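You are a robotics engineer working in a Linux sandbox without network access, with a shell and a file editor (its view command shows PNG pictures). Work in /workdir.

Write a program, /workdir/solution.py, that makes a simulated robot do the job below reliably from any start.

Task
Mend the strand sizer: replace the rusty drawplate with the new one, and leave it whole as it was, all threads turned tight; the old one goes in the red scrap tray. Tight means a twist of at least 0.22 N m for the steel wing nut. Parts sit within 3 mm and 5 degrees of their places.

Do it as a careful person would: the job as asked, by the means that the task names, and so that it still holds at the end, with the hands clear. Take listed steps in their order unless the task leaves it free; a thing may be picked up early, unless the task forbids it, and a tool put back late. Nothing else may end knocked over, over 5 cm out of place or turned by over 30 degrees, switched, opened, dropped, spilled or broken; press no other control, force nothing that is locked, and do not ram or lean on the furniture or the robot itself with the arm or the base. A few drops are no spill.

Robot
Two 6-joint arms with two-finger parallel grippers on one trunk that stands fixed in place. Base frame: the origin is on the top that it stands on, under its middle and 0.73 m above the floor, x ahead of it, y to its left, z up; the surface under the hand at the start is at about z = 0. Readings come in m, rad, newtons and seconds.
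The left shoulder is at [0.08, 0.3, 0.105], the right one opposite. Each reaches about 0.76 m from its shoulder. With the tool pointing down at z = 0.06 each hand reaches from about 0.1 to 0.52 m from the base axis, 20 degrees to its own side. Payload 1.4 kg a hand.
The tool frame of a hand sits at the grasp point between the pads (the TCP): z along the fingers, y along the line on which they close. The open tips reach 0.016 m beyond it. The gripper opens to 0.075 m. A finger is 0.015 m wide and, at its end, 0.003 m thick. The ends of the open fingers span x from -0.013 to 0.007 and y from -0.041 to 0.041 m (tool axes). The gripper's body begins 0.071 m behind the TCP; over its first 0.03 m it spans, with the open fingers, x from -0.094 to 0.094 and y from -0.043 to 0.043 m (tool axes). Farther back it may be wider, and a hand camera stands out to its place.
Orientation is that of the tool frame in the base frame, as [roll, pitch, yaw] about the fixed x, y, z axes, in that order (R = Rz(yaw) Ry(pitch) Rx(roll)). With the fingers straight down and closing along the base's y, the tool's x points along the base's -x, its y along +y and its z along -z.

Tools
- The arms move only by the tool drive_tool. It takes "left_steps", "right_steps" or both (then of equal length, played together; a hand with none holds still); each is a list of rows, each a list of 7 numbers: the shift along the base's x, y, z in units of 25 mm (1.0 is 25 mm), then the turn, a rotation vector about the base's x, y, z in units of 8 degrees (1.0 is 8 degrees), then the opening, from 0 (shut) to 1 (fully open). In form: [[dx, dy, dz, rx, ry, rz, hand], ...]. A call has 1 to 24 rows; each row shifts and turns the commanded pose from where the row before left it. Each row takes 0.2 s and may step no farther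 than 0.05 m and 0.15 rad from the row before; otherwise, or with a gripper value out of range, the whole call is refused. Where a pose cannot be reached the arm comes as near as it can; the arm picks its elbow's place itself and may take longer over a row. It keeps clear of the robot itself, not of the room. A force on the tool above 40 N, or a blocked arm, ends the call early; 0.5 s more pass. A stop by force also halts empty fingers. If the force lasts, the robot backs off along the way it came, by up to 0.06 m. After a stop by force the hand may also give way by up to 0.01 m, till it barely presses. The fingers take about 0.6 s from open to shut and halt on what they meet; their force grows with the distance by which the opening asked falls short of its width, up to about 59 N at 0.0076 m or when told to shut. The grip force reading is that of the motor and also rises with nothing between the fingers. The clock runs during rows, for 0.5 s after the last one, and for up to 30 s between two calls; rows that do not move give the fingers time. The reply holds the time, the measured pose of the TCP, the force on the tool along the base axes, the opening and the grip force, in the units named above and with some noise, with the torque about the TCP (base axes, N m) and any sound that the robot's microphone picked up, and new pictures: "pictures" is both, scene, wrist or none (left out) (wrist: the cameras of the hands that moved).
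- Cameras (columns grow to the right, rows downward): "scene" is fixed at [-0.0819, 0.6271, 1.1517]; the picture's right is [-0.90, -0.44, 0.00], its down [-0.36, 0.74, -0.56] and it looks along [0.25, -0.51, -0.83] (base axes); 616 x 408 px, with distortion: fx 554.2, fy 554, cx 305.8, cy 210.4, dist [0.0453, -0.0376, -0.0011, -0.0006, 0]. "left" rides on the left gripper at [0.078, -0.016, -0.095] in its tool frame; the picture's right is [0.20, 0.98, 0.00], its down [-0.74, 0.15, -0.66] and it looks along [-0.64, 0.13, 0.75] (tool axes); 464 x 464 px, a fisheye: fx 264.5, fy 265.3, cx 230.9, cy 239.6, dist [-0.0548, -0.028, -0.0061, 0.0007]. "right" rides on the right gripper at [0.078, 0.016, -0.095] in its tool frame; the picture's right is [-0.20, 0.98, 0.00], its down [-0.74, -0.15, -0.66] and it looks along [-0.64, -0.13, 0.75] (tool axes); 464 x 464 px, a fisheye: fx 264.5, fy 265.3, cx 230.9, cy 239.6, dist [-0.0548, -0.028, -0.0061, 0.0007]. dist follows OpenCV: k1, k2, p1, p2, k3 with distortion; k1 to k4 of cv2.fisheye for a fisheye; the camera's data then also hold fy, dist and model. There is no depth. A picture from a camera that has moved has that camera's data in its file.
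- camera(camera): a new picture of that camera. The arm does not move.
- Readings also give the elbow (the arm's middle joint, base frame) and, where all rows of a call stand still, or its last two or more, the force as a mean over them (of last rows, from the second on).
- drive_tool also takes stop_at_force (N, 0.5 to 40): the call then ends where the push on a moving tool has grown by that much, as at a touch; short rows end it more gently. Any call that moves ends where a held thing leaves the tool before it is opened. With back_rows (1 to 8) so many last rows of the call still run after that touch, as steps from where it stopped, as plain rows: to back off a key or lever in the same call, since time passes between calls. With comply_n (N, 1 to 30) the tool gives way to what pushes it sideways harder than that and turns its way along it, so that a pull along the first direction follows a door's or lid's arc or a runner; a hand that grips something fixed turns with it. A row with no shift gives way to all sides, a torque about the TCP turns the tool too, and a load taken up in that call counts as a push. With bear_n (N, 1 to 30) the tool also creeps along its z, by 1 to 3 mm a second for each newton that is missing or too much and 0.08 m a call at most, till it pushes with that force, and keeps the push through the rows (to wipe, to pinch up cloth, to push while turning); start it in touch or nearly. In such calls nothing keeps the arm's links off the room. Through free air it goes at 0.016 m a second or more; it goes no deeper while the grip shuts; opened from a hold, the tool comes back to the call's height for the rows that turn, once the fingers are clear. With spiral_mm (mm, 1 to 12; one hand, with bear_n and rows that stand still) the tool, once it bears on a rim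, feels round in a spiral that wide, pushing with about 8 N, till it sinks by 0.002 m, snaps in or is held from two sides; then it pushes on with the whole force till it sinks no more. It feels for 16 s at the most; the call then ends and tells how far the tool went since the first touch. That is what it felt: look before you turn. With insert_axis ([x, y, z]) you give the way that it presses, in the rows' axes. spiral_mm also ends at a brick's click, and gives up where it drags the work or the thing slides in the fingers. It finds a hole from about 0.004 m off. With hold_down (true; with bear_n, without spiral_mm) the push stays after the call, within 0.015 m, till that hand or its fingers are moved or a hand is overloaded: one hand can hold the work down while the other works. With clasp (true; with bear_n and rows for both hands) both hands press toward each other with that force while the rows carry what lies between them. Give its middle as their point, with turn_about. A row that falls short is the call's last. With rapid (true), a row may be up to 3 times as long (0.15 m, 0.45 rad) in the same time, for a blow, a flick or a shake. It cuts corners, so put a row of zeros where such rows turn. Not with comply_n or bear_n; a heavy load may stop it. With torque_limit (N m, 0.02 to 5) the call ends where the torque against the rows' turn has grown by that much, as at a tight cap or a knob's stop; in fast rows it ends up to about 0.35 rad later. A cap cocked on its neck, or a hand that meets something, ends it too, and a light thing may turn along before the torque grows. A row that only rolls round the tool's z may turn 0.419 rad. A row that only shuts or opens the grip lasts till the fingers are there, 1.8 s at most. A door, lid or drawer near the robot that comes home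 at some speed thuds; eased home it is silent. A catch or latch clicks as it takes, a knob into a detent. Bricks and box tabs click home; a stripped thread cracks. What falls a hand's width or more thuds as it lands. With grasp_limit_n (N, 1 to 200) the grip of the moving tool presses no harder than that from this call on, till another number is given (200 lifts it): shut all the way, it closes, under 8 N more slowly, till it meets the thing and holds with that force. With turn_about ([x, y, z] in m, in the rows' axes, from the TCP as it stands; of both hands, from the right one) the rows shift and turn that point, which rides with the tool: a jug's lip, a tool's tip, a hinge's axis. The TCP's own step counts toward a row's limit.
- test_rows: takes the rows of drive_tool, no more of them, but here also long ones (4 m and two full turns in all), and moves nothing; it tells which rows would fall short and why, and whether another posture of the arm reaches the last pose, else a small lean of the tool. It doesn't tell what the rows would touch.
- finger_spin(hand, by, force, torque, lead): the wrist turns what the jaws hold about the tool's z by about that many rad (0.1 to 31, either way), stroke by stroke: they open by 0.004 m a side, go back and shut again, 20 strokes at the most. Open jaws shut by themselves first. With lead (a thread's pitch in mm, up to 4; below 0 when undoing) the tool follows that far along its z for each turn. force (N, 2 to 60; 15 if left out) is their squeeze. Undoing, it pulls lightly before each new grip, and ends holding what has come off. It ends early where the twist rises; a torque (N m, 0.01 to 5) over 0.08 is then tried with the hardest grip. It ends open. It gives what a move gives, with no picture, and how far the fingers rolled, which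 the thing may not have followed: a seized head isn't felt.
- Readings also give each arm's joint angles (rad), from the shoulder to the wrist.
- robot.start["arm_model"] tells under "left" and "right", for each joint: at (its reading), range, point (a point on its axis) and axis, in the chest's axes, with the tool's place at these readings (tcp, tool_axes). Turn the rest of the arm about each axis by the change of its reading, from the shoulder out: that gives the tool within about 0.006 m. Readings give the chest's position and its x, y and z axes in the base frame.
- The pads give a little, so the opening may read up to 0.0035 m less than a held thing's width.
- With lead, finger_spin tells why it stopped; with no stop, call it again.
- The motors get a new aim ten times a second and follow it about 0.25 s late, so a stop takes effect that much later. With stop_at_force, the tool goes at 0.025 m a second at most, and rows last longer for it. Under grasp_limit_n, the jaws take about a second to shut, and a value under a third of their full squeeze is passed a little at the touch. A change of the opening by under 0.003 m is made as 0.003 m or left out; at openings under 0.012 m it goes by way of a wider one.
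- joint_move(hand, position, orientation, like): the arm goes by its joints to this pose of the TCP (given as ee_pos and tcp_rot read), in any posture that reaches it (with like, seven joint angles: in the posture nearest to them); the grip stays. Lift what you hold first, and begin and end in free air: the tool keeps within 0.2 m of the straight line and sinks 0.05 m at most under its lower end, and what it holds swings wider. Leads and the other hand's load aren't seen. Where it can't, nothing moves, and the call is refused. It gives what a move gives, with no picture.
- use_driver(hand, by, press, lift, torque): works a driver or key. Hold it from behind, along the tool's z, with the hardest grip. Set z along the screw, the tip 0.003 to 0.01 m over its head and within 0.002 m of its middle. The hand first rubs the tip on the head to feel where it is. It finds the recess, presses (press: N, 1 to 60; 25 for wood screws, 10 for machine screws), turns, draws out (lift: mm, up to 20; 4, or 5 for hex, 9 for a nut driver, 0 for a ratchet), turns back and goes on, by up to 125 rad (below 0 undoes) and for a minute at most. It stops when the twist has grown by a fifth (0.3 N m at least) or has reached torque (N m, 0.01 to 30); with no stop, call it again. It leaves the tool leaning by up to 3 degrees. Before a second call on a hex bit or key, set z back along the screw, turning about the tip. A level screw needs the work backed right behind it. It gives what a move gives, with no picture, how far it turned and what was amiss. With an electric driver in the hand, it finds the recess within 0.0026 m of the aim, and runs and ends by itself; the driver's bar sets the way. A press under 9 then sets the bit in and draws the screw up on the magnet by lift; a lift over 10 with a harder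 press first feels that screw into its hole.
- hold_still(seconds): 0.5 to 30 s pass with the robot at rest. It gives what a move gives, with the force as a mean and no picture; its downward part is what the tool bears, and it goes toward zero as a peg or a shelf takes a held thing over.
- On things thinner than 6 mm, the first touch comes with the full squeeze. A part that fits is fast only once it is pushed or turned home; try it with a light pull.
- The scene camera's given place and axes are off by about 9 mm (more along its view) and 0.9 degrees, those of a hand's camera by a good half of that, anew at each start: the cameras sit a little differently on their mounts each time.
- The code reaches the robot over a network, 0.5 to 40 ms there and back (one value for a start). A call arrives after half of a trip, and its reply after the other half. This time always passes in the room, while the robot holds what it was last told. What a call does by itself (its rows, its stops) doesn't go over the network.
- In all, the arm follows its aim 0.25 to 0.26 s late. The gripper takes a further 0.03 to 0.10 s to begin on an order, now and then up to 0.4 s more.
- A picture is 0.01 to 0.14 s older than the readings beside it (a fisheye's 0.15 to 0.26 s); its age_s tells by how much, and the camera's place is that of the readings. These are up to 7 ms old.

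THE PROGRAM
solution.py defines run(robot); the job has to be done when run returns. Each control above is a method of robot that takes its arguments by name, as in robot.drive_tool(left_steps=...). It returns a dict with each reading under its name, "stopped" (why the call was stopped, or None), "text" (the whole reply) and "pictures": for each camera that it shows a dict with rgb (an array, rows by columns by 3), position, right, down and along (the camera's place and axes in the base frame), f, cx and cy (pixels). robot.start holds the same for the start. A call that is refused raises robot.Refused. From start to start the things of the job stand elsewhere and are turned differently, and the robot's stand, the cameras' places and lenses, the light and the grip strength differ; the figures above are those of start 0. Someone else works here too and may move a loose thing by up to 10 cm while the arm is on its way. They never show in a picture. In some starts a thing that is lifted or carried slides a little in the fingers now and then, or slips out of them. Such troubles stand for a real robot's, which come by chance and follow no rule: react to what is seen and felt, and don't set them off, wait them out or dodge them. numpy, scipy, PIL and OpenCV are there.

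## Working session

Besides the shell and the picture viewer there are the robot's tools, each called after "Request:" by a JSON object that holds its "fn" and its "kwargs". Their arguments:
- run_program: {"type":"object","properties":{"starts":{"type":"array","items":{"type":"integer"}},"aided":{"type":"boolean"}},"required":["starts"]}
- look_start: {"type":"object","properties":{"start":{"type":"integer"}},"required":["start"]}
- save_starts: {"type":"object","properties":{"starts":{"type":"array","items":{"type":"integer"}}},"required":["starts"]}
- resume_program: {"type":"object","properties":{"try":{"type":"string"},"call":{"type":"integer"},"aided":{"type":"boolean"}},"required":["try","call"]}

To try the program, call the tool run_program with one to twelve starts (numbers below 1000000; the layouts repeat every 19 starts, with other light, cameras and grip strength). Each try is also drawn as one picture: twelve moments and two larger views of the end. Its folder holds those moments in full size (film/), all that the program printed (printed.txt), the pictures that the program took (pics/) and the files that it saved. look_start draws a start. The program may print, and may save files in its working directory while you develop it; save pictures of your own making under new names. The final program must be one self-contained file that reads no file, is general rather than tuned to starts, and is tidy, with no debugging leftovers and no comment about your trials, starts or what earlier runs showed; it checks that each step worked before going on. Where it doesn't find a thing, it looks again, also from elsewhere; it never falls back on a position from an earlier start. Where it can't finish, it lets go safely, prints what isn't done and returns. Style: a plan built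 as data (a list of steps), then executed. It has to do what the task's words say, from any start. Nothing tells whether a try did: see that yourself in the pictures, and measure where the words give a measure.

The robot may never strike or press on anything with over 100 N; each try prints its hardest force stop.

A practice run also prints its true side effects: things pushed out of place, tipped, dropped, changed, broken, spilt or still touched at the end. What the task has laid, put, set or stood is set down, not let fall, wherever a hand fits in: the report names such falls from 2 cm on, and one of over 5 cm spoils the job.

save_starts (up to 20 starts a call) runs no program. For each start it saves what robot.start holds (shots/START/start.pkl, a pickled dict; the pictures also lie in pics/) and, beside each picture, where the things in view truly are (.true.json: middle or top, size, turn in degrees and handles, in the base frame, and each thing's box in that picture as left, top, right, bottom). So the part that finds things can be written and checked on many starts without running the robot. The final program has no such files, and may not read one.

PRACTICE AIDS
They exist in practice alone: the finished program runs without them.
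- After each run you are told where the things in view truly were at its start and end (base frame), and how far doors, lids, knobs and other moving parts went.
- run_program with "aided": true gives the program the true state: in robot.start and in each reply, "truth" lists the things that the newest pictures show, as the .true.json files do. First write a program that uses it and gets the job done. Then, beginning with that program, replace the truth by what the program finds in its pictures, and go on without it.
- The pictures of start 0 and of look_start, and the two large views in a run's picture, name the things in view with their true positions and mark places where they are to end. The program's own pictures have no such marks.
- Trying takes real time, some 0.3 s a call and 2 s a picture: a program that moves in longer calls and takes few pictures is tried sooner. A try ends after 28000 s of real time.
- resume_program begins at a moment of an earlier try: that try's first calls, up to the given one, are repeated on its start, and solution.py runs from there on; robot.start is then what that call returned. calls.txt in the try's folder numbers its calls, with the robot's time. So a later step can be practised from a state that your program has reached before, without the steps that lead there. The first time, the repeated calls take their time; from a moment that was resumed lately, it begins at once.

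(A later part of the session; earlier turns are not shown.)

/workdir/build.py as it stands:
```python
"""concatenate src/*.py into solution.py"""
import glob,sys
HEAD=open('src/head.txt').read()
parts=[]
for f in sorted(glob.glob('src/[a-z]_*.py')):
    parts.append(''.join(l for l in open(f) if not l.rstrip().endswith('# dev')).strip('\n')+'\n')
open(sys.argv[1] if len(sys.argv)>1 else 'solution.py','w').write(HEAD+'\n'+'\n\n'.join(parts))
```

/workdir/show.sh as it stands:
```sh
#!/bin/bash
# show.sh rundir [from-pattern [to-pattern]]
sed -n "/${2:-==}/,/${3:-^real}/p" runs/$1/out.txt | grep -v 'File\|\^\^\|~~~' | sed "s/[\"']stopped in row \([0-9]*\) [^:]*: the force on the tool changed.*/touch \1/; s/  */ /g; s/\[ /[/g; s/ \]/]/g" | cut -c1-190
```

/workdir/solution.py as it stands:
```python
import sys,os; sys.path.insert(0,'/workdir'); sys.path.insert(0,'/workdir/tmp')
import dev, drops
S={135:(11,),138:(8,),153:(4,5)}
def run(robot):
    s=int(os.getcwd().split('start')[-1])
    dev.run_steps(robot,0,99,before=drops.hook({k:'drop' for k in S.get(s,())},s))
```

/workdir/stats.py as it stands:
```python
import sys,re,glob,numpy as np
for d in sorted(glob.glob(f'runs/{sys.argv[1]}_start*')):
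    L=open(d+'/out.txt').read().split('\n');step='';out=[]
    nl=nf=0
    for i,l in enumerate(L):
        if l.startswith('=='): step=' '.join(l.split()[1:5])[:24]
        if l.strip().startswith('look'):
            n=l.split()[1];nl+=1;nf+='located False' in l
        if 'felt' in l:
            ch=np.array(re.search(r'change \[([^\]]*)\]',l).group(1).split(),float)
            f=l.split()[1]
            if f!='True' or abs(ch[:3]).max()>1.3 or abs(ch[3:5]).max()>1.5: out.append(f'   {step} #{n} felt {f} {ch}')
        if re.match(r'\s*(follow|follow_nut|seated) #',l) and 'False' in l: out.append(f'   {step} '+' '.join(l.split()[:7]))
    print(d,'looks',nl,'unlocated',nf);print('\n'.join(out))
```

Request:
{"fn": "run_program", "kwargs": {"starts": [135,138,153,170,171,172,173,174,175,176,177,178], "aided": true}}

```text
start 135: the program ran to its end; ended at 946 s after 591 calls; force stops 0; side effects: none; picture: runs/036_start135/film.png
truly, at the start (base frame, m): new drawplate middle [0.28, -0.19, 0.034], turned -90.0 degrees; green clamp bar middle [0.28, 0.06, 0.088], turned -90.0 degrees; brass collar middle [0.28, 0.134, 0.103], turned -90.0 degrees; brass collar middle [0.28, -0.014, 0.103], turned -90.0 degrees; steel wing nut middle [0.28, 0.134, 0.122], turned -90.0 degrees; steel wing nut middle [0.28, -0.014, 0.122], turned -90.0 degrees; rusty drawplate middle [0.28, 0.06, 0.052], turned -90.0 degrees; sizer scrap top [0.3, 0.32, 0.004], turned -90.0 degrees; red scrap tray middle [0.3, 0.32, 0.015], turned -90.0 degrees; leaflet middle [0.592, -0.07, 0.133], turned -71.0 degrees
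truly, at the end (base frame, m): new drawplate middle [0.28, 0.06, 0.052], turned -90.0 degrees; green clamp bar middle [0.28, 0.06, 0.088], turned -90.0 degrees; brass collar middle [0.279, 0.134, 0.103], turned 173.0 degrees; brass collar middle [0.28, -0.015, 0.103], turned -127.0 degrees; steel wing nut middle [0.28, 0.134, 0.122], turned 14.0 degrees; steel wing nut middle [0.28, -0.014, 0.122], turned -78.0 degrees; rusty drawplate middle [0.284, 0.323, 0.005], turned 89.0 degrees; sizer scrap top [0.3, 0.32, 0.004], turned -90.0 degrees; red scrap tray middle [0.3, 0.32, 0.015], turned -90.0 degrees; leaflet middle [0.593, -0.071, 0.133], turned -71.0 degrees

start 138: the program ran to its end; ended at 987 s after 575 calls; force stops 0; side effects: none; picture: runs/036_start138/film.png
truly, at the start (base frame, m): new drawplate middle [0.28, -0.24, 0.034], turned -90.0 degrees; green clamp bar middle [0.28, 0.01, 0.088], turned -90.0 degrees; brass collar middle [0.28, 0.084, 0.103], turned -90.0 degrees; brass collar middle [0.28, -0.064, 0.103], turned -90.0 degrees; steel wing nut middle [0.28, 0.084, 0.122], turned -90.0 degrees; steel wing nut middle [0.28, -0.064, 0.122], turned -90.0 degrees; rusty drawplate middle [0.28, 0.01, 0.052], turned -90.0 degrees; sizer scrap top [0.3, 0.27, 0.004], turned -90.0 degrees; red scrap tray middle [0.3, 0.27, 0.015], turned -90.0 degrees; leaflet middle [0.594, 0.038, 0.133], turned -100.0 degrees
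truly, at the end (base frame, m): new drawplate middle [0.28, 0.01, 0.052], turned -90.0 degrees; green clamp bar middle [0.279, 0.01, 0.088], turned -90.0 degrees; brass collar middle [0.279, 0.084, 0.103], turned -96.0 degrees; brass collar middle [0.28, -0.065, 0.103], turned -14.0 degrees; steel wing nut middle [0.28, 0.084, 0.122], turned 15.0 degrees; steel wing nut middle [0.28, -0.064, 0.122], turned -85.0 degrees; rusty drawplate middle [0.282, 0.269, 0.005], turned -89.0 degrees; sizer scrap top [0.3, 0.27, 0.004], turned -90.0 degrees; red scrap tray middle [0.3, 0.27, 0.015], turned -90.0 degrees; leaflet middle [0.594, 0.038, 0.133], turned -100.0 degrees

start 153: the program ran to its end; ended at 1020 s after 607 calls; force stops 0; side effects: none; picture: runs/036_start153/film.png
truly, at the start (base frame, m): new drawplate middle [0.23, -0.29, 0.034], turned -90.0 degrees; green clamp bar middle [0.23, -0.04, 0.088], turned -90.0 degrees; brass collar middle [0.23, 0.034, 0.103], turned -90.0 degrees; brass collar middle [0.23, -0.114, 0.103], turned -90.0 degrees; steel wing nut middle [0.23, 0.034, 0.122], turned -90.0 degrees; steel wing nut middle [0.23, -0.114, 0.122], turned -90.0 degrees; rusty drawplate middle [0.23, -0.04, 0.052], turned -90.0 degrees; sizer scrap top [0.25, 0.22, 0.004], turned -90.0 degrees; red scrap tray middle [0.25, 0.22, 0.015], turned -90.0 degrees; leaflet middle [0.521, -0.058, 0.133], turned -109.0 degrees; narrow key stave middle [0.335, 0.72, 0.073], turned 180.0 degrees
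truly, at the end (base frame, m): new drawplate middle [0.23, -0.04, 0.052], turned -90.0 degrees; green clamp bar middle [0.23, -0.04, 0.088], turned -90.0 degrees; brass collar middle [0.23, 0.033, 0.103], turned -84.0 degrees; brass collar middle [0.23, -0.115, 0.103], turned -41.0 degrees; steel wing nut middle [0.23, 0.034, 0.122], turned -2.0 degrees; steel wing nut middle [0.23, -0.114, 0.122], turned -82.0 degrees; rusty drawplate middle [0.233, 0.223, 0.005], turned -90.0 degrees; sizer scrap top [0.25, 0.22, 0.004], turned -90.0 degrees; red scrap tray middle [0.25, 0.22, 0.015], turned -90.0 degrees; leaflet middle [0.521, -0.058, 0.133], turned -109.0 degrees; narrow key stave middle [0.335, 0.72, 0.073], turned 180.0 degrees

start 170: the program ran to its end; ended at 848 s after 565 calls; force stops 0; side effects: none; picture: runs/036_start170/film.png
truly, at the start (base frame, m): new drawplate middle [0.28, -0.29, 0.034], turned -90.0 degrees; green clamp bar middle [0.28, -0.04, 0.088], turned -90.0 degrees; brass collar middle [0.28, 0.034, 0.103], turned -90.0 degrees; brass collar middle [0.28, -0.114, 0.103], turned -90.0 degrees; steel wing nut middle [0.28, 0.034, 0.122], turned -90.0 degrees; steel wing nut middle [0.28, -0.114, 0.122], turned -90.0 degrees; rusty drawplate middle [0.28, -0.04, 0.052], turned -90.0 degrees; sizer scrap top [0.3, 0.22, 0.004], turned -90.0 degrees; red scrap tray middle [0.3, 0.22, 0.015], turned -90.0 degrees; leaflet middle [0.56, 0.004, 0.133], turned -82.0 degrees; narrow key stave middle [0.385, 0.72, 0.073], turned 180.0 degrees
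truly, at the end (base frame, m): new drawplate middle [0.28, -0.04, 0.052], turned -90.0 degrees; green clamp bar middle [0.281, -0.04, 0.088], turned -90.0 degrees; brass collar middle [0.28, 0.033, 0.103], turned -110.0 degrees; brass collar middle [0.281, -0.114, 0.103], turned -20.0 degrees; steel wing nut middle [0.28, 0.034, 0.122], turned -2.0 degrees; steel wing nut middle [0.28, -0.114, 0.122], turned -87.0 degrees; rusty drawplate middle [0.279, 0.22, 0.005], turned -95.0 degrees; sizer scrap top [0.3, 0.22, 0.004], turned -90.0 degrees; red scrap tray middle [0.3, 0.22, 0.015], turned -90.0 degrees; leaflet middle [0.56, 0.004, 0.133], turned -82.0 degrees

start 171: the program ran to its end; ended at 819 s after 520 calls; force stops 0; side effects: none; picture: runs/036_start171/film.png
truly, at the start (base frame, m): new drawplate middle [0.23, -0.29, 0.034], turned -90.0 degrees; green clamp bar middle [0.23, -0.04, 0.088], turned -90.0 degrees; brass collar middle [0.23, 0.034, 0.103], turned -90.0 degrees; brass collar middle [0.23, -0.114, 0.103], turned -90.0 degrees; steel wing nut middle [0.23, 0.034, 0.122], turned -90.0 degrees; steel wing nut middle [0.23, -0.114, 0.122], turned -90.0 degrees; rusty drawplate middle [0.23, -0.04, 0.052], turned -90.0 degrees; sizer scrap top [0.25, 0.22, 0.004], turned -90.0 degrees; red scrap tray middle [0.25, 0.22, 0.015], turned -90.0 degrees; leaflet middle [0.525, -0.066, 0.133], turned -109.0 degrees; narrow key stave middle [0.335, 0.72, 0.073], turned 180.0 degrees
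truly, at the end (base frame, m): new drawplate middle [0.23, -0.04, 0.052], turned -90.0 degrees; green clamp bar middle [0.231, -0.04, 0.088], turned -90.0 degrees; brass collar middle [0.23, 0.035, 0.103], turned -61.0 degrees; brass collar middle [0.23, -0.113, 0.103], turned -132.0 degrees; steel wing nut middle [0.23, 0.034, 0.122], turned -5.0 degrees; steel wing nut middle [0.23, -0.114, 0.122], turned -78.0 degrees; rusty drawplate middle [0.236, 0.223, 0.005], turned -85.0 degrees; sizer scrap top [0.25, 0.22, 0.004], turned -90.0 degrees; red scrap tray middle [0.25, 0.22, 0.015], turned -90.0 degrees; leaflet middle [0.525, -0.066, 0.133], turned -109.0 degrees; narrow key stave middle [0.335, 0.72, 0.073], turned 180.0 degrees

start 172: the program ran to its end; ended at 846 s after 517 calls; force stops 0; side effects: none; picture: runs/036_start172/film.png
truly, at the start (base frame, m): new drawplate middle [0.23, -0.29, 0.034], turned -90.0 degrees; green clamp bar middle [0.23, -0.04, 0.088], turned -90.0 degrees; brass collar middle [0.23, 0.034, 0.103], turned -90.0 degrees; brass collar middle [0.23, -0.114, 0.103], turned -90.0 degrees; steel wing nut middle [0.23, 0.034, 0.122], turned -90.0 degrees; steel wing nut middle [0.23, -0.114, 0.122], turned -90.0 degrees; rusty drawplate middle [0.23, -0.04, 0.052], turned -90.0 degrees; sizer scrap top [0.25, 0.22, 0.004], turned -90.0 degrees; red scrap tray middle [0.25, 0.22, 0.015], turned -90.0 degrees; leaflet middle [0.521, -0.058, 0.133], turned -109.0 degrees; narrow key stave middle [0.335, 0.72, 0.073], turned 180.0 degrees
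truly, at the end (base frame, m): new drawplate middle [0.23, -0.04, 0.052], turned -90.0 degrees; green clamp bar middle [0.23, -0.04, 0.088], turned -90.0 degrees; brass collar middle [0.23, 0.035, 0.103], turned -85.0 degrees; brass collar middle [0.23, -0.115, 0.103], turned -131.0 degrees; steel wing nut middle [0.23, 0.034, 0.122], turned -3.0 degrees; steel wing nut middle [0.23, -0.114, 0.122], turned -82.0 degrees; rusty drawplate middle [0.233, 0.222, 0.005], turned -90.0 degrees; sizer scrap top [0.25, 0.22, 0.004], turned -90.0 degrees; red scrap tray middle [0.25, 0.22, 0.015], turned -90.0 degrees; leaflet middle [0.521, -0.058, 0.133], turned -109.0 degrees; narrow key stave middle [0.335, 0.72, 0.073], turned 180.0 degrees

start 173: the program ran to its end; ended at 836 s after 530 calls; force stops 0; side effects: none; picture: runs/036_start173/film.png
truly, at the start (base frame, m): new drawplate middle [0.28, -0.19, 0.034], turned -90.0 degrees; green clamp bar middle [0.28, 0.06, 0.088], turned -90.0 degrees; brass collar middle [0.28, 0.134, 0.103], turned -90.0 degrees; brass collar middle [0.28, -0.014, 0.103], turned -90.0 degrees; steel wing nut middle [0.28, 0.134, 0.122], turned -90.0 degrees; steel wing nut middle [0.28, -0.014, 0.122], turned -90.0 degrees; rusty drawplate middle [0.28, 0.06, 0.052], turned -90.0 degrees; sizer scrap top [0.3, 0.32, 0.004], turned -90.0 degrees; red scrap tray middle [0.3, 0.32, 0.015], turned -90.0 degrees; leaflet middle [0.592, -0.07, 0.133], turned -71.0 degrees
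truly, at the end (base frame, m): new drawplate middle [0.28, 0.059, 0.052], turned -90.0 degrees; green clamp bar middle [0.28, 0.06, 0.088], turned -89.0 degrees; brass collar middle [0.279, 0.134, 0.103], turned -8.0 degrees; brass collar middle [0.279, -0.014, 0.103], turned -98.0 degrees; steel wing nut middle [0.28, 0.134, 0.122], turned 12.0 degrees; steel wing nut middle [0.28, -0.014, 0.122], turned -78.0 degrees; rusty drawplate middle [0.283, 0.32, 0.005], turned 90.0 degrees; sizer scrap top [0.3, 0.32, 0.004], turned -90.0 degrees; red scrap tray middle [0.3, 0.32, 0.015], turned -90.0 degrees; leaflet middle [0.592, -0.07, 0.133], turned -71.0 degrees

start 174: the program ran to its end; ended at 869 s after 550 calls; force stops 0; side effects: none; picture: runs/036_start174/film.png
truly, at the start (base frame, m): new drawplate middle [0.23, -0.29, 0.034], turned -90.0 degrees; green clamp bar middle [0.23, -0.04, 0.088], turned -90.0 degrees; brass collar middle [0.23, 0.034, 0.103], turned -90.0 degrees; brass collar middle [0.23, -0.114, 0.103], turned -90.0 degrees; steel wing nut middle [0.23, 0.034, 0.122], turned -90.0 degrees; steel wing nut middle [0.23, -0.114, 0.122], turned -90.0 degrees; rusty drawplate middle [0.23, -0.04, 0.052], turned -90.0 degrees; sizer scrap top [0.25, 0.22, 0.004], turned -90.0 degrees; red scrap tray middle [0.25, 0.22, 0.015], turned -90.0 degrees; leaflet middle [0.49, -0.01, 0.133], turned -89.0 degrees; narrow key stave middle [0.335, 0.72, 0.073], turned 180.0 degrees
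truly, at the end (base frame, m): new drawplate middle [0.23, -0.04, 0.052], turned -90.0 degrees; green clamp bar middle [0.23, -0.04, 0.088], turned -90.0 degrees; brass collar middle [0.23, 0.034, 0.103], turned -155.0 degrees; brass collar middle [0.231, -0.115, 0.103], turned -131.0 degrees; steel wing nut middle [0.23, 0.034, 0.122], turned -3.0 degrees; steel wing nut middle [0.23, -0.114, 0.122], turned -80.0 degrees; rusty drawplate middle [0.232, 0.221, 0.005], turned -87.0 degrees; sizer scrap top [0.25, 0.22, 0.004], turned -90.0 degrees; red scrap tray middle [0.25, 0.22, 0.015], turned -90.0 degrees; leaflet middle [0.49, -0.01, 0.133], turned -89.0 degrees

start 175: the program ran to its end; ended at 947 s after 606 calls; force stops 0; side effects: none; picture: runs/036_start175/film.png
truly, at the start (base frame, m): new drawplate middle [0.28, -0.24, 0.034], turned -90.0 degrees; green clamp bar middle [0.28, 0.01, 0.088], turned -90.0 degrees; brass collar middle [0.28, 0.084, 0.103], turned -90.0 degrees; brass collar middle [0.28, -0.064, 0.103], turned -90.0 degrees; steel wing nut middle [0.28, 0.084, 0.122], turned -90.0 degrees; steel wing nut middle [0.28, -0.064, 0.122], turned -90.0 degrees; rusty drawplate middle [0.28, 0.01, 0.052], turned -90.0 degrees; sizer scrap top [0.3, 0.27, 0.004], turned -90.0 degrees; red scrap tray middle [0.3, 0.27, 0.015], turned -90.0 degrees; leaflet middle [0.538, 0.068, 0.133], turned -110.0 degrees
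truly, at the end (base frame, m): new drawplate middle [0.28, 0.01, 0.052], turned -90.0 degrees; green clamp bar middle [0.28, 0.011, 0.088], turned -90.0 degrees; brass collar middle [0.28, 0.085, 0.103], turned -14.0 degrees; brass collar middle [0.281, -0.064, 0.103], turned -76.0 degrees; steel wing nut middle [0.28, 0.084, 0.122], turned -168.0 degrees; steel wing nut middle [0.28, -0.064, 0.122], turned -82.0 degrees; rusty drawplate middle [0.283, 0.273, 0.005], turned -90.0 degrees; sizer scrap top [0.3, 0.27, 0.004], turned -90.0 degrees; red scrap tray middle [0.3, 0.27, 0.015], turned -90.0 degrees; leaflet middle [0.538, 0.068, 0.133], turned -110.0 degrees

start 176: the program ran to its end; ended at 866 s after 519 calls; force stops 0; side effects: none; picture: runs/036_start176/film.png
truly, at the start (base frame, m): new drawplate middle [0.28, -0.24, 0.034], turned -90.0 degrees; green clamp bar middle [0.28, 0.01, 0.088], turned -90.0 degrees; brass collar middle [0.28, 0.084, 0.103], turned -90.0 degrees; brass collar middle [0.28, -0.064, 0.103], turned -90.0 degrees; steel wing nut middle [0.28, 0.084, 0.122], turned -90.0 degrees; steel wing nut middle [0.28, -0.064, 0.122], turned -90.0 degrees; rusty drawplate middle [0.28, 0.01, 0.052], turned -90.0 degrees; sizer scrap top [0.3, 0.27, 0.004], turned -90.0 degrees; red scrap tray middle [0.3, 0.27, 0.015], turned -90.0 degrees; leaflet middle [0.594, 0.038, 0.133], turned -100.0 degrees
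truly, at the end (base frame, m): new drawplate middle [0.28, 0.01, 0.052], turned -90.0 degrees; green clamp bar middle [0.281, 0.011, 0.088], turned -90.0 degrees; brass collar middle [0.28, 0.085, 0.103], turned -78.0 degrees; brass collar middle [0.279, -0.064, 0.103], turned -13.0 degrees; steel wing nut middle [0.28, 0.084, 0.122], turned 16.0 degrees; steel wing nut middle [0.28, -0.064, 0.122], turned -84.0 degrees; rusty drawplate middle [0.283, 0.269, 0.005], turned -89.0 degrees; sizer scrap top [0.3, 0.27, 0.004], turned -90.0 degrees; red scrap tray middle [0.3, 0.27, 0.015], turned -90.0 degrees; leaflet middle [0.594, 0.038, 0.133], turned -100.0 degrees

start 177: the program ran to its end; ended at 875 s after 521 calls; force stops 0; side effects: none; picture: runs/036_start177/film.png
truly, at the start (base frame, m): new drawplate middle [0.23, -0.29, 0.034], turned -90.0 degrees; green clamp bar middle [0.23, -0.04, 0.088], turned -90.0 degrees; brass collar middle [0.23, 0.034, 0.103], turned -90.0 degrees; brass collar middle [0.23, -0.114, 0.103], turned -90.0 degrees; steel wing nut middle [0.23, 0.034, 0.122], turned -90.0 degrees; steel wing nut middle [0.23, -0.114, 0.122], turned -90.0 degrees; rusty drawplate middle [0.23, -0.04, 0.052], turned -90.0 degrees; sizer scrap top [0.25, 0.22, 0.004], turned -90.0 degrees; red scrap tray middle [0.25, 0.22, 0.015], turned -90.0 degrees; leaflet middle [0.502, -0.111, 0.133], turned -74.0 degrees; narrow key stave middle [0.335, 0.72, 0.073], turned 180.0 degrees
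truly, at the end (base frame, m): new drawplate middle [0.23, -0.04, 0.052], turned -90.0 degrees; green clamp bar middle [0.23, -0.041, 0.088], turned -90.0 degrees; brass collar middle [0.229, 0.034, 0.103], turned -29.0 degrees; brass collar middle [0.23, -0.114, 0.103], turned -130.0 degrees; steel wing nut middle [0.23, 0.034, 0.122], turned 9.0 degrees; steel wing nut middle [0.23, -0.114, 0.122], turned -75.0 degrees; rusty drawplate middle [0.235, 0.222, 0.005], turned -83.0 degrees; sizer scrap top [0.25, 0.22, 0.004], turned -90.0 degrees; red scrap tray middle [0.25, 0.22, 0.015], turned -90.0 degrees; leaflet middle [0.502, -0.111, 0.133], turned -74.0 degrees; narrow key stave middle [0.335, 0.72, 0.073], turned 180.0 degrees

start 178: the program ran to its end; ended at 903 s after 577 calls; force stops 0; side effects: none; picture: runs/036_start178/film.png
truly, at the start (base frame, m): new drawplate middle [0.23, -0.34, 0.034], turned -90.0 degrees; green clamp bar middle [0.23, -0.09, 0.088], turned -90.0 degrees; brass collar middle [0.23, -0.016, 0.103], turned -90.0 degrees; brass collar middle [0.23, -0.164, 0.103], turned -90.0 degrees; steel wing nut middle [0.23, -0.016, 0.122], turned -90.0 degrees; steel wing nut middle [0.23, -0.164, 0.122], turned -90.0 degrees; rusty drawplate middle [0.23, -0.09, 0.052], turned -90.0 degrees; sizer scrap top [0.25, 0.17, 0.004], turned -90.0 degrees; red scrap tray middle [0.25, 0.17, 0.015], turned -90.0 degrees; leaflet middle [0.493, -0.006, 0.133], turned -101.0 degrees; narrow key stave middle [0.335, 0.67, 0.073], turned 180.0 degrees
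truly, at the end (base frame, m): green clamp bar middle [0.229, -0.091, 0.088], turned -90.0 degrees; brass collar middle [0.229, -0.016, 0.103], turned -179.0 degrees; brass collar middle [0.23, -0.163, 0.103], turned -143.0 degrees; steel wing nut middle [0.23, -0.016, 0.122], turned -69.0 degrees; steel wing nut middle [0.23, -0.164, 0.122], turned -77.0 degrees; rusty drawplate middle [0.232, 0.175, 0.005], turned -84.0 degrees; sizer scrap top [0.25, 0.17, 0.004], turned -90.0 degrees; red scrap tray middle [0.25, 0.17, 0.015], turned -90.0 degrees; narrow key stave middle [0.335, 0.67, 0.073], turned 180.0 degrees; leaflet middle [0.493, -0.006, 0.133], turned -101.0 degrees; narrow key stave middle [0.335, 0.765, 0.073], turned 180.0 degrees
```

```bash
cd /workdir && python3 build.py && for d in runs/036_*; do echo "$d: $(grep -h 'Trouble\|GAVE\|LET GO\|^   !.*\(heard\|reach\)' $d/out.txt | cut -c1-90 | tr '\n' ';')"; done; python3 stats.py 036 | tail -40
```

```text
runs/036_start135: LET GO left wing nut row 8;   ! 395 ['heard: thud'];Trouble: the left wing nut has slipped out of the fingers;
runs/036_start138: LET GO clamp bar row 2;   ! 298 ['heard: thud'];Trouble: the clamp bar has slipped out of the fingers;Trouble: no hand gets at the clamp bar;
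runs/036_start153: LET GO right collar row 3;   ! 192 ['heard: thud'];Trouble: the right collar has slipped out of the fingers;LET GO clamp bar row 3;   ! 224 ['heard: thud'];Trouble: the clamp bar has slipped out of the fingers;Trouble: no hand gets at the clamp bar;Trouble: no hand gets at the clamp bar;
runs/036_start170: Trouble: the right wing nut has slipped out of the fingers;
runs/036_start171:    ! 167 ['heard: thud', 'stopped in row 4 (left hand): the held thing left the tool; the ;Trouble: the left collar has slipped out of the fingers;
runs/036_start172: 
runs/036_start173: 
runs/036_start174: Trouble: the left collar is not where it was;
runs/036_start175: Trouble: the rusty plate is not where it was;Trouble: the clamp bar is not where it was;
runs/036_start176: 
runs/036_start177: 
runs/036_start178: Trouble: the tray is not where it was;Trouble: the rusty plate is not where it was;Trouble: the left collar is not where it was;
   6 scrap rusty plate #237 felt (0, [-0.62  2.28 -0.17 -0.21 -0.17 -0.24]
   6 scrap rusty plate #239 felt (90, [0. 0. 0. 0. 0. 0.]
   6 scrap rusty plate #241 felt (95, [0. 0. 0. 0. 0. 0.]
   6 scrap rusty plate #245 felt (89, [0. 0. 0. 0. 0. 0.]
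   7 put_on new plate #265 felt (0, [ 0.12  0.02 -0.07  0.07  0.8  -0.43]
   7 put_on new plate #267 felt (165, [0. 0. 0. 0. 0. 0.]
   7 put_on new plate #271 felt (59, [0. 0. 0. 0. 0. 0.]
   7 put_on new plate #273 felt (136, [0. 0. 0. 0. 0. 0.]
   7 put_on new plate #275 felt (130, [0. 0. 0. 0. 0. 0.]
runs/036_start177 looks 76 unlocated 14
   2 unscrew left wing #145 felt 1 [ -1.69  -0.26   0.29   0.23  -1.81 -10.21]
   6 scrap rusty plate #235 felt (0, [0. 0. 0. 0. 0. 0.]
   6 scrap rusty plate #237 felt (52, [0. 0. 0. 0. 0. 0.]
   6 scrap rusty plate #239 felt (55, [0. 0. 0. 0. 0. 0.]
   6 scrap rusty plate #243 felt (61, [0. 0. 0. 0. 0. 0.]
   7 put_on new plate #263 felt (0, [ 0.75  0.54 -0.07 -0.05 -0.11 -0.15]
   7 put_on new plate #265 felt (158, [0. 0. 0. 0. 0. 0.]
   7 put_on new plate #269 felt (105, [0. 0. 0. 0. 0. 0.]
   7 put_on new plate #271 felt (179, [0. 0. 0. 0. 0. 0.]
   7 put_on new plate #273 felt (192, [0. 0. 0. 0. 0. 0.]
   12 screw_on right wing #458 felt 1 [-0.92  1.13  0.17 -0.31 -1.53 -0.54]
runs/036_start178 looks 94 unlocated 18
   1 unscrew right wing #76 felt 1 [-1.410e+00  8.000e-02 -5.000e-02 -1.000e-02  1.070e+00 -1.147e+01]
   2 unscrew left wing #145 felt 1 [  1.36   0.48   0.13  -0.53   1.84 -11.42]
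   3 take_off left collar #165 felt 1 [ 0.46  1.99 -0.02  0.1   0.15 -1.9 ]
   6 scrap rusty plate #236 felt (0, [0. 0. 0. 0. 0. 0.]
   6 scrap rusty plate #238 felt (35, [0. 0. 0. 0. 0. 0.]
   6 scrap rusty plate #242 felt (39, [ 0.09 -3.66 -2.8  -0.6  -0.09  0.02]
   6 scrap rusty plate #246 felt (92, [0. 0. 0. 0. 0. 0.]
   6 scrap rusty plate follow #246 t=409.3 scrap tray False [
   6 scrap rusty plate #261 felt (102, [0. 0. 0. 0. 0. 0.]
   6 scrap rusty plate #264 felt (91, [0. 0. 0. 0. 0. 0.]
   6 scrap rusty plate follow #272 t=449.5 rusty plate False [
   7 put_on new plate #301 felt (0, [-0.69  0.75 -0.22 -0.05  0.54  0.22]
   7 put_on new plate #303 felt (162, [0. 0. 0. 0. 0. 0.]
   7 put_on new plate #307 felt (85, [0. 0. 0. 0. 0. 0.]
   7 put_on new plate #309 felt (133, [0. 0. 0. 0. 0. 0.]
   7 put_on new plate #312 felt (135, [0. 0. 0. 0. 0. 0.]
   10 put_on left collar follow #383 t=592.5 left collar False [
   10 put_on left collar #417 felt 1 [-0.01  1.   -0.82 -0.16  0.18 -0.78]
```

```bash
cd /workdir && ./show.sh 036_start175 "== 6" "== 7" | tail -42; echo; echo; ./show.sh 036_start178 "== 6" "== 7" | tail -62
```

```text
 look 264 left tool [37.54 277.96 160.17] located False jump [0. -0. 0. 0. 0. 0.]
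 oddities #264 t=439.4 view 260 793@[-2. 250. 2.]
 oddities #264 t=439.4 view 262 1404@[1. 266. 2.]
 oddities #264 t=439.4 view 264 830@[-7. 283. 2.]
 go #266 t=446.1 tool [8.61 248.18 102.77] roll -56 lag [-1. -0. 0.7] F [0.09 0.4 0.2] Tz -0.03 gap 75.0
 look 267 left tool [8.61 248.18 102.77] located False jump [-0. 0. -0. -0. -0. 0.]
 go #268 t=448.5 tool [21.05 264.48 102.13] roll -1 lag [0.2 -0.2 -0.] F [-0.58 -1.11 0.5] Tz -0.01 gap 75.0
 look 269 left tool [20.58 263.5 102.5] located True jump [-0.47 -0.98 0.37 -0.16 0.06 -0.11]
 go #270 t=451.0 tool [13.25 282.26 102.09] roll 56 lag [0.7 -0.7 0.1] F [0.69 0.61 0.2] Tz -0.04 gap 75.0
 look 271 left tool [13.25 282.26 102.09] located False jump [0. -0. 0. 0. 0. 0.]
 oddities #271 t=451.0 view 267 1913@[4. 247. 2.] 90@[5. 315. 2.]
 oddities #271 t=451.0 view 269 2965@[9. 264. 2.] 131@[15. 335. 2.] 112@[16. 192. 2.]
 oddities #271 t=451.0 view 271 1270@[-0. 281. 2.] 79@[0. 209. 2.]
 lopsided -0.09776020324777002
 identify #271 t=451.0 rusty plate near [3.93 263.77 2.] True merit 1.35 [-3.81 262.26 4.93] tilt 0
 choose #271 t=451.0 rusty plate left [0. 0. 50.] w 3/24 makeshift 0.00 lean 0 roll -83
 go #273 t=465.9 tool [-5.13 262.96 87.39] roll -83 lag [-1.4 0.7 2.] F [1.21 -0.88 0.6] Tz 0.02 gap 75.0
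 look 275 left tool [-5.42 263.07 87.29] located False jump [0. 0. 0. 0. 0. 0.]
 follow #275 t=467.1 rusty plate True [-4.93 261.23 4.56 -0. 0. 179.84]
 settle #276 t=468.1 miss 0.8 tool [-4.27 261.55 85.31] roll -83 lag [-1.1 1.1 2.1] F [-0.11 0.8 0.4] Tz 0.00 gap 24.0
 look 278 left tool [-4.2 259.95 55.94] located False jump [0. 0. 0. 0. 0. 0.]
 follow #278 t=469.8 rusty plate True [-4.31 260.77 3.8 -0. 0. 179.9]
 settle #281 t=472.3 miss 0.5 tool [-4.63 261. 54.06] roll -83 lag [-0.3 -0.7 -0.2] F [0.4 -0.09 -0.4] Tz -0.04 gap 24.0
 grip #282 t=473.4 tool [-4.15 261.92 54.76] roll -83 lag [0.2 0.2 0.5] F [-0.57 -2.01 0.1] Tz -0.02 gap 2.0
 look 283 left tool [-4.15 261.92 54.76] located False jump [0. 0. 0. 0. 0. 0.]
 felt (0, [112]) held [-0.33 -0.05 51.08] change [-0.34 -0.88 -0.12 0.33 0.33 0.01] at [-3.96 261.66 3.69 -0.52 0.52 179.91]
 look 285 left tool [-4.03 260.72 79.01] located False jump [0. 0. 0. 0. 0. 0.]
 felt (110, []) held [-0.33 -0.05 51.08] change [0. 0. 0. 0. 0. 0.] at [-3.9 260.4 27.93 -0.43 0.6 179.79]
 truth [('drawplate', -3, 262, 56, -90.0, 0)]
 lift #285 t=475.6 tool [-4.03 260.72 79.01] roll -83 lag [0.2 -1. -1.2] F [-0.01 0.6 -1.8] Tz 0.01 gap 2.0
 go #287 t=477.3 tool [-3.8 260.52 93.26] roll -83 lag [0.5 -2. 0.1] F [-0.31 0.6 -0.9] Tz -0.03 gap 2.0
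 look 288 left tool [-3.8 260.52 93.26] located False jump [0. 0. 0. 0. 0. 0.]
 felt (115, []) held [-0.33 -0.05 51.08] change [0. 0. 0. 0. 0. 0.] at [-3.97 260.41 42.18 0.11 0.25 179.8]
 truth [('drawplate', -3, 261, 71, -90.0, 0)]
 follow #288 t=477.3 scrap tray True [18.86 260.28 -0.97 0. -0. -0.02]
 settle #289 t=478.4 miss 0.8 tool [-5.49 260.12 84.67] roll -83 lag [0. -2.2 0.7] F [0.69 0.51 -0.5] Tz -0.05 gap 2.0
 ! 291 [touch 5
 lower #291 t=481.5 above 1.1 tool [-5.64 261.72 55.23] roll -83 lag [0. 0. 0.] F [-1.6 -0.32 0.6] Tz -0.01 gap 2.0
 look 296 left tool [14.71 262.36 82.96] located False jump [-0. 0. -0. -0. -0. -0.]
 truth [('drawplate', 3, 263, 5, -90.0, 90)]
 follow #296 t=491.1 rusty plate True [-25.31 262.45 5.56 -127.32 0.68 -126.83]
== 7 put_on new plate call 296 t=491.1 real 1209


 go #241 t=401.1 tool [-46. 15.58 141.2] roll -20 lag [-0.7 0.1 1.3] F [-1.22 1.99 -1.4] Tz -0.02 gap 2.0
 look 242 left tool [-46.25 15.18 141.45] located True jump [-0.25 -0.4 0.25 -0.14 -0.02 -0.07]
 felt (39, [92, 92, 91, 53, 23]) held [-14.46 0.6 54.19] change [0.09 -3.66 -2.8 -0.6 -0.09 0.02] at [-45.78 -5.02 89.12 -1.74 -0.19 -0.01]
 truth [('drawplate', -47, 0, 118, -89.0, 1)]
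 go #245 t=409.3 tool [-4.76 273.91 95.23] roll -57 lag [-0.3 -1.8 0.4] F [-0.2 0.2 -0.1] Tz 0.01 gap 2.0
 look 246 left tool [-4.76 273.91 95.23] located False jump [0. 0. 0. 0. 0. 0.]
 felt (92, []) held [-14.46 0.6 54.19] change [0. 0. 0. 0. 0. 0.] at [-4.47 255.55 42.23 0.27 0.07 0.16]
 truth [('drawplate', -5, 259, 74, -89.0, 1)]
 follow #246 t=409.3 scrap tray False [20.06 257.03 -2.11 -0. 0. 0.01]
 find #246 t=409.3 scrap tray False [20.06 257.03 -2.11 -0. 0. 0.01]
 go #248 t=415.9 tool [16.64 422.58 164.4] roll 0 lag [0.6 -1. -0.6] F [1.09 0.51 1.1] Tz 0.01 gap 2.0
 find #249 t=415.9 scrap tray False [20.06 257.03 -2.11 -0. 0. 0.01]
 go #251 t=419.1 tool [25.85 -188.94 185.1] roll 44 lag [1.1 0.5 0.1] F [-0.19 -0.6 0.9] Tz 0.05 gap 55.2
 look 252 right tool [25.34 -190.07 185.04] located True jump [-0.51 -1.14 -0.06 -0.14 0.11 -0.42]
 truth [('drawplate', 31, 427, 143, 11.0, 4)]
 find #252 t=419.1 scrap tray False [20.06 257.03 -2.11 -0. 0. 0.01]
 go #253 t=421.5 tool [24.93 -190.22 183.94] roll -25 lag [0.7 -0.8 -1.1] F [-1.58 -1.62 -1.6] Tz -0.01 gap 55.2
 look 254 right tool [23.88 -190.5 183.66] located True jump [-1.05 -0.28 -0.29 -0.07 0.16 0.43]
 find #254 t=421.5 scrap tray False [20.06 257.03 -2.11 -0. 0. 0.01]
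 go #255 t=423.4 tool [25.48 -189.76 184.22] roll -90 lag [1. -0.5 -1.] F [0.9 -0.19 0.9] Tz 0.03 gap 55.2
 look 256 right tool [24.14 -190.05 183.46] located True jump [-1.34 -0.29 -0.77 -0.13 0.27 0.41]
 find #256 t=423.4 scrap tray False [20.06 257.03 -2.11 -0. 0. 0.01]
 go #258 t=427.5 tool [23.1 -241.69 163.49] roll -0 lag [0.8 -0.4 -1.5] F [-0.29 -0.5 1.] Tz -0.01 gap 55.2
 go #260 t=430.7 tool [19.16 369.72 184.85] roll -44 lag [0.3 -1.7 -0.1] F [0.5 0.11 -0.7] Tz 0.06 gap 2.0
 look 261 left tool [20.79 367.93 185.93] located True jump [1.64 -1.8 1.08 -0.5 -0.49 0.11]
 felt (102, []) held [-14.46 0.6 54.19] change [0. 0. 0. 0. 0. 0.] at [37.47 356.27 133.66 0.61 -5.24 41.08]
 truth [('drawplate', 32, 360, 165, -48.0, 4)]
 find #261 t=430.7 scrap tray True [21.14 258.13 -1.51 0. 0. -0.41]
Trouble: the tray is not where it was
 go #263 t=435.3 tool [-4.01 276.48 95.14] roll -58 lag [-0.2 -1. 0.1] F [-0.8 -0.21 -0.6] Tz 0.04 gap 2.0
 look 264 left tool [-4.01 276.48 95.14] located False jump [0. 0. 0. 0. 0. 0.]
 felt (91, []) held [-14.46 0.6 54.19] change [0. 0. 0. 0. 0. 0.] at [-4.1 257.96 42.19 0.09 0.28 -0.4]
 truth [('drawplate', -5, 263, 73, -90.0, 1)]
 follow #264 t=435.3 scrap tray True [20.57 258.94 -3.09 0. 0. -0.3]
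 settle #265 t=436.5 miss 0.7 tool [-3.05 277.46 83.95] roll -58 lag [0.4 -1.3 0.3] F [0.5 0.11 -0.8] Tz 0.01 gap 2.0
 ! 267 [touch 5
 lower #267 t=439.5 above 0.5 tool [-4.63 278.08 54.35] roll -59 lag [0. 0. 0.] F [0.09 0.8 0.9] Tz 0.05 gap 2.0
 look 272 left tool [17.62 277.7 82.9] located False jump [-0.01 0.01 -0.01 -0. -0. 0.]
 truth [('drawplate', 2, 265, 5, -84.0, 90)]
 follow #272 t=449.5 rusty plate False [-2.66 259.89 2.86 0.21 90. -0.21]
Trouble: the rusty plate is not where it was
 go #276 t=454.0 tool [25.48 239.68 160.47] roll -56 lag [1.3 -0.2 0.4] F [-0.81 1.09 -1.7] Tz -0.03 gap 75.2
 look 277 left tool [25.62 240.68 160.22] located True jump [0.13 1. -0.25 0.26 -0.01 0.1]
 go #278 t=456.4 tool [42.47 249.4 160.21] roll -0 lag [0.6 0.3 0.1] F [2. -0.08 2.] Tz -0.03 gap 75.2
 look 279 left tool [41.31 248.98 160.17] located True jump [-1.16 -0.41 -0.04 -0.01 0.16 -0.71]
 go #280 t=458.9 tool [44.2 269.18 160.48] roll 56 lag [0.6 0. 0.4] F [1.61 -0.68 1.8] Tz -0.03 gap 75.2
 look 281 left tool [44.2 269.18 160.48] located False jump [0. -0. 0. 0. 0. 0.]
 oddities #281 t=458.9 view 277 6080@[3. 263. 1.]
 oddities #281 t=458.9 view 279 6067@[2. 264. 1.]
 oddities #281 t=458.9 view 281 6003@[-0. 264. 1.]
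 go #283 t=465.9 tool [4.37 241.92 101.8] roll -55 lag [2.1 -0.5 0.8] F [0.8 0.01 0.] Tz 0.01 gap 75.2
 look 284 left tool [5.34 240.72 102.58] located True jump [0.97 -1.21 0.78 -0.29 -0.25 0.]
 go #285 t=468.3 tool [20.76 251.23 101.38] roll -0 lag [1.1 -0.4 0.6] F [-1.2 0.39 0.2] Tz -0.06 gap 75.2
 look 286 left tool [19.85 251.82 100.97] located True jump [-0.91 0.59 -0.41 0.14 0.17 -0.26]
 go #287 t=470.8 tool [22.03 271.78 101.06] roll 56 lag [0.9 0.5 0.1] F [1.11 -0.59 1.] Tz -0.01 gap 75.2
 look 288 left tool [22.03 271.78 101.06] located False jump [0. -0. 0. 0. 0. 0.]
 oddities #288 t=470.8 view 284 5942@[5. 262. 1.]
 oddities #288 t=470.8 view 286 6059@[4. 264. 1.]
 oddities #288 t=470.8 view 288 6011@[2. 264. 1.]
 lopsided 0.5697718421435727
 identify #288 t=470.8 rusty plate near [4.18 263.69 1.] True merit 1.82 [-23.89 260.58 2.77] tilt 88
== 7 put_on new plate call 288 t=470.8 real 1242
```

```bash
cd /workdir && ./show.sh 036_start170 "== 1 " "== 2 " | tail -45;  grep -n "== \|Trouble" runs/036_start170/out.txt
```

```text
 stroke #39 t=74.0 None z 112.0 tool [0.03 -74.65 132.07] roll 89 lag [0. -0.7 0.5] F [0.21 1.2 3.9] Tz -0.05 gap 17.9
 grip #41 t=78.5 tool [-0.97 -74.04 130.97] roll -90 lag [-1. 0. -0.6] F [-0.39 0.6 -0.8] Tz 0.01 gap 17.9
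 stroke #42 t=80.7 None z 112.7 tool [0.05 -74.71 132.85] roll 89 lag [0. -0.7 0.6] F [0.19 -0.6 1.] Tz -0.05 gap 17.9
 grip #44 t=85.0 tool [-0.57 -74.31 131.65] roll -90 lag [-0.6 -0.3 -0.6] F [1.2 0.39 -1.1] Tz -0.00 gap 17.9
 stroke #45 t=87.1 None z 113.3 tool [0.19 -74.71 132.88] roll 90 lag [0.2 -0.7 0.1] F [0.91 0.69 3.8] Tz -0.04 gap 17.9
 grip #47 t=91.8 tool [-0.89 -74.5 132.28] roll -90 lag [-0.9 -0.5 -0.5] F [-0.4 0.2 0.4] Tz -0.01 gap 17.9
 stroke #48 t=93.9 None z 113.9 tool [-0.28 -74.59 133.64] roll 89 lag [-0.3 -0.6 0.2] F [0.7 -0.11 3.4] Tz -0.07 gap 17.5
 grip #50 t=98.0 tool [-0.79 -74.57 133.52] roll -90 lag [-0.8 -0.6 0.1] F [-0.2 0.5 -0.7] Tz 0.01 gap 17.5
 stroke #51 t=100.1 None z 114.5 tool [-0.2 -74.47 135.21] roll 90 lag [-0.2 -0.5 1.2] F [1.71 1.28 2.] Tz -0.03 gap 17.5
 grip #53 t=104.1 tool [-0.18 -74.45 133.87] roll -90 lag [-0.2 -0.4 -0.2] F [-0.81 -0.99 -0.5] Tz 0.00 gap 17.5
 stroke #54 t=106.3 None z 115.2 tool [-0.31 -74.17 135.52] roll 89 lag [-0.3 -0.2 0.9] F [-0.9 0.31 3.7] Tz 0.00 gap 17.1
 grip #56 t=110.4 tool [-0.38 -74.44 134.19] roll -90 lag [-0.4 -0.4 -0.5] F [-0.3 -0.5 0.9] Tz 0.03 gap 17.1
 stroke #57 t=112.7 None z 115.8 tool [-0.41 -74.25 135.43] roll 90 lag [-0.4 -0.2 0.1] F [0. 0.3 2.6] Tz -0.06 gap 17.1
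 comes_off #59 t=114.6 False tool [-0.14 -74.33 135.54] roll 90 lag [-0.1 -0.3 0.2] F [0.71 1.29 6.5] Tz -0.01 gap 17.1
 grip #61 t=119.0 tool [-0.88 -74.01 135.62] roll -90 lag [-0.9 0. 0.3] F [-0.7 -0.39 -0.5] Tz -0.01 gap 17.1
 stroke #62 t=121.2 None z 116.4 tool [0.08 -74.72 136.48] roll 90 lag [0.1 -0.7 0.5] F [-1.81 -1.08 3.7] Tz -0.07 gap 17.1
 comes_off #64 t=123.0 False tool [0.09 -74.29 137.02] roll 90 lag [0.1 -0.3 1.] F [1.11 1.09 7.4] Tz -0.04 gap 17.1
 grip #66 t=127.7 tool [-1.39 -73.71 136.1] roll -90 lag [-1.4 0.3 0.2] F [-0.5 0.1 -0.1] Tz -0.01 gap 17.1
 stroke #67 t=129.9 None z 117.0 tool [0.08 -74.89 137.51] roll 90 lag [0.1 -0.9 0.9] F [0.49 -1.2 0.3] Tz -0.05 gap 17.1
 comes_off #69 t=131.8 False tool [0.08 -74.78 137.52] roll 90 lag [0.1 -0.8 0.9] F [0.81 0.99 6.9] Tz -0.07 gap 17.1
 grip #71 t=136.4 tool [-0.3 -74.37 136.35] roll -90 lag [-0.3 -0.4 -0.2] F [-0.91 -0.89 -0.2] Tz -0.02 gap 17.1
 stroke #72 t=138.6 None z 117.7 tool [-0.24 -73.8 137.77] roll 90 lag [-0.3 0.2 0.6] F [2.31 1.18 4.7] Tz -0.07 gap 17.1
 comes_off #74 t=140.5 False tool [-0.54 -73.88 138.08] roll 90 lag [-0.6 0.1 0.9] F [2.01 1.28 3.7] Tz -0.04 gap 17.1
 grip #76 t=144.5 tool [-0.99 -74.17 137.07] roll -90 lag [-1. -0.2 -0.1] F [-0.11 -0.9 -0.1] Tz -0.02 gap 17.1
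 stroke #77 t=146.8 None z 118.3 tool [0.84 -74.86 138.41] roll 90 lag [0.8 -0.9 0.6] F [-0.9 0.11 2.3] Tz -0.01 gap 17.1
 comes_off #78 t=147.7 True tool [0.86 -74. 144.6] roll 90 lag [0.8 0. -0.2] F [-0.6 -0.19 -0.3] Tz -0.01 gap 17.1
 look 80 right tool [1.11 -74.45 154.67] located True jump [0.13 0.45 0.04 0.14 -0.05 -0.27]
 felt True held [-0.91 0.49 20.3] change [0.32 -0.15 0.03 0.01 0.06 -13.4] at [0.21 -74.04 134.37 -0.01 -0.12 111.58]
 truth [(' wing nut', 0, -73, 145, -68.0, 0)]
 lift #80 t=148.7 tool [1.11 -74.45 154.67] roll 90 lag [0.9 -0.9 -0.9] F [0.09 -0.7 -1.1] Tz 0.03 gap 17.1
 choose #80 t=148.7 clamp bar right [0. 0. 19.5] w 34/55 makeshift 0.00 lean 0 roll 40
 parking #80 t=148.7 clamp bar [-110. -0. 0. 0. 0. 0.]
 parking #80 t=148.7 right wing nut [110. -90. 0. 0. 0. 60.]
 go #82 t=156.3 tool [111.57 -92.8 50.58] roll 52 lag [1.4 -1.8 0.3] F [-2.11 -1.28 -0.6] Tz 0.01 gap 17.1
 look 83 right tool [111.61 -94.55 51.75] located True jump [0.04 -1.74 1.16 0.06 -0.14 0.11]
 felt True held [-0.95 0.31 20.29] change [0.09 -0.16 0.01 0.04 0.09 -0.53] at [111.5 -93.59 31.46 0. 0.12 59.51]
 truth [(' wing nut', 112, -93, 40, -120.0, 0)]
 settle #84 t=157.6 miss 0.9 tool [110.44 -91.57 35.89] roll 52 lag [1.7 -2.4 0.9] F [1.82 1.78 0.5] Tz -0.04 gap 17.1
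 ! 86 [touch 4
 lower #86 t=159.9 above 2.8 tool [109. -90.91 23.07] roll 52 lag [0. 0. 0.] F [-0.5 0.3 1.3] Tz -0.03 gap 17.1
 release #89 t=162.9 tool [109.26 -88.88 48.85] roll 52 lag [0.5 1.4 -2.] F [0.1 -0. -0.1] Tz 0.01 gap 40.3
 look 90 right tool [110.98 -89.6 46.36] located True jump [1.72 -0.71 -2.49 -0.03 -0.24 -0.01]
 truth [(' wing nut', 110, -90, 12, -120.0, 0)]
 follow #90 t=162.9 right wing nut True [110.72 -89.87 0. -0. -0. 60.49]
== 2 unscrew left wing nut call 90 t=162.9 real 403
2:== 0 survey None call 0 t=0 real 0
20:== 1 unscrew right wing nut call 21 t=34.7 real 106
76:== 2 unscrew left wing nut call 90 t=162.9 real 403
132:== 3 take_off left collar call 159 t=284.5 real 714
158:== 4 take_off right collar call 180 t=309.1 real 779
185:== 5 take_off clamp bar call 204 t=344.7 real 863
209:== 6 scrap rusty plate call 229 t=372.1 real 926
239:== 7 put_on new plate call 256 t=414.3 real 1038
275:== 8 put_on clamp bar call 292 t=459.9 real 1173
305:== 9 put_on right collar call 323 t=490.7 real 1247
335:== 10 put_on left collar call 351 t=521.8 real 1322
366:== 11 screw_on left wing nut call 382 t=555.1 real 1407
428:== 12 screw_on right wing nut call 456 t=671.8 real 1726
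444:Trouble: the right wing nut has slipped out of the fingers
525:== 13 withdraw None call 563 t=843.7 real 2231
```

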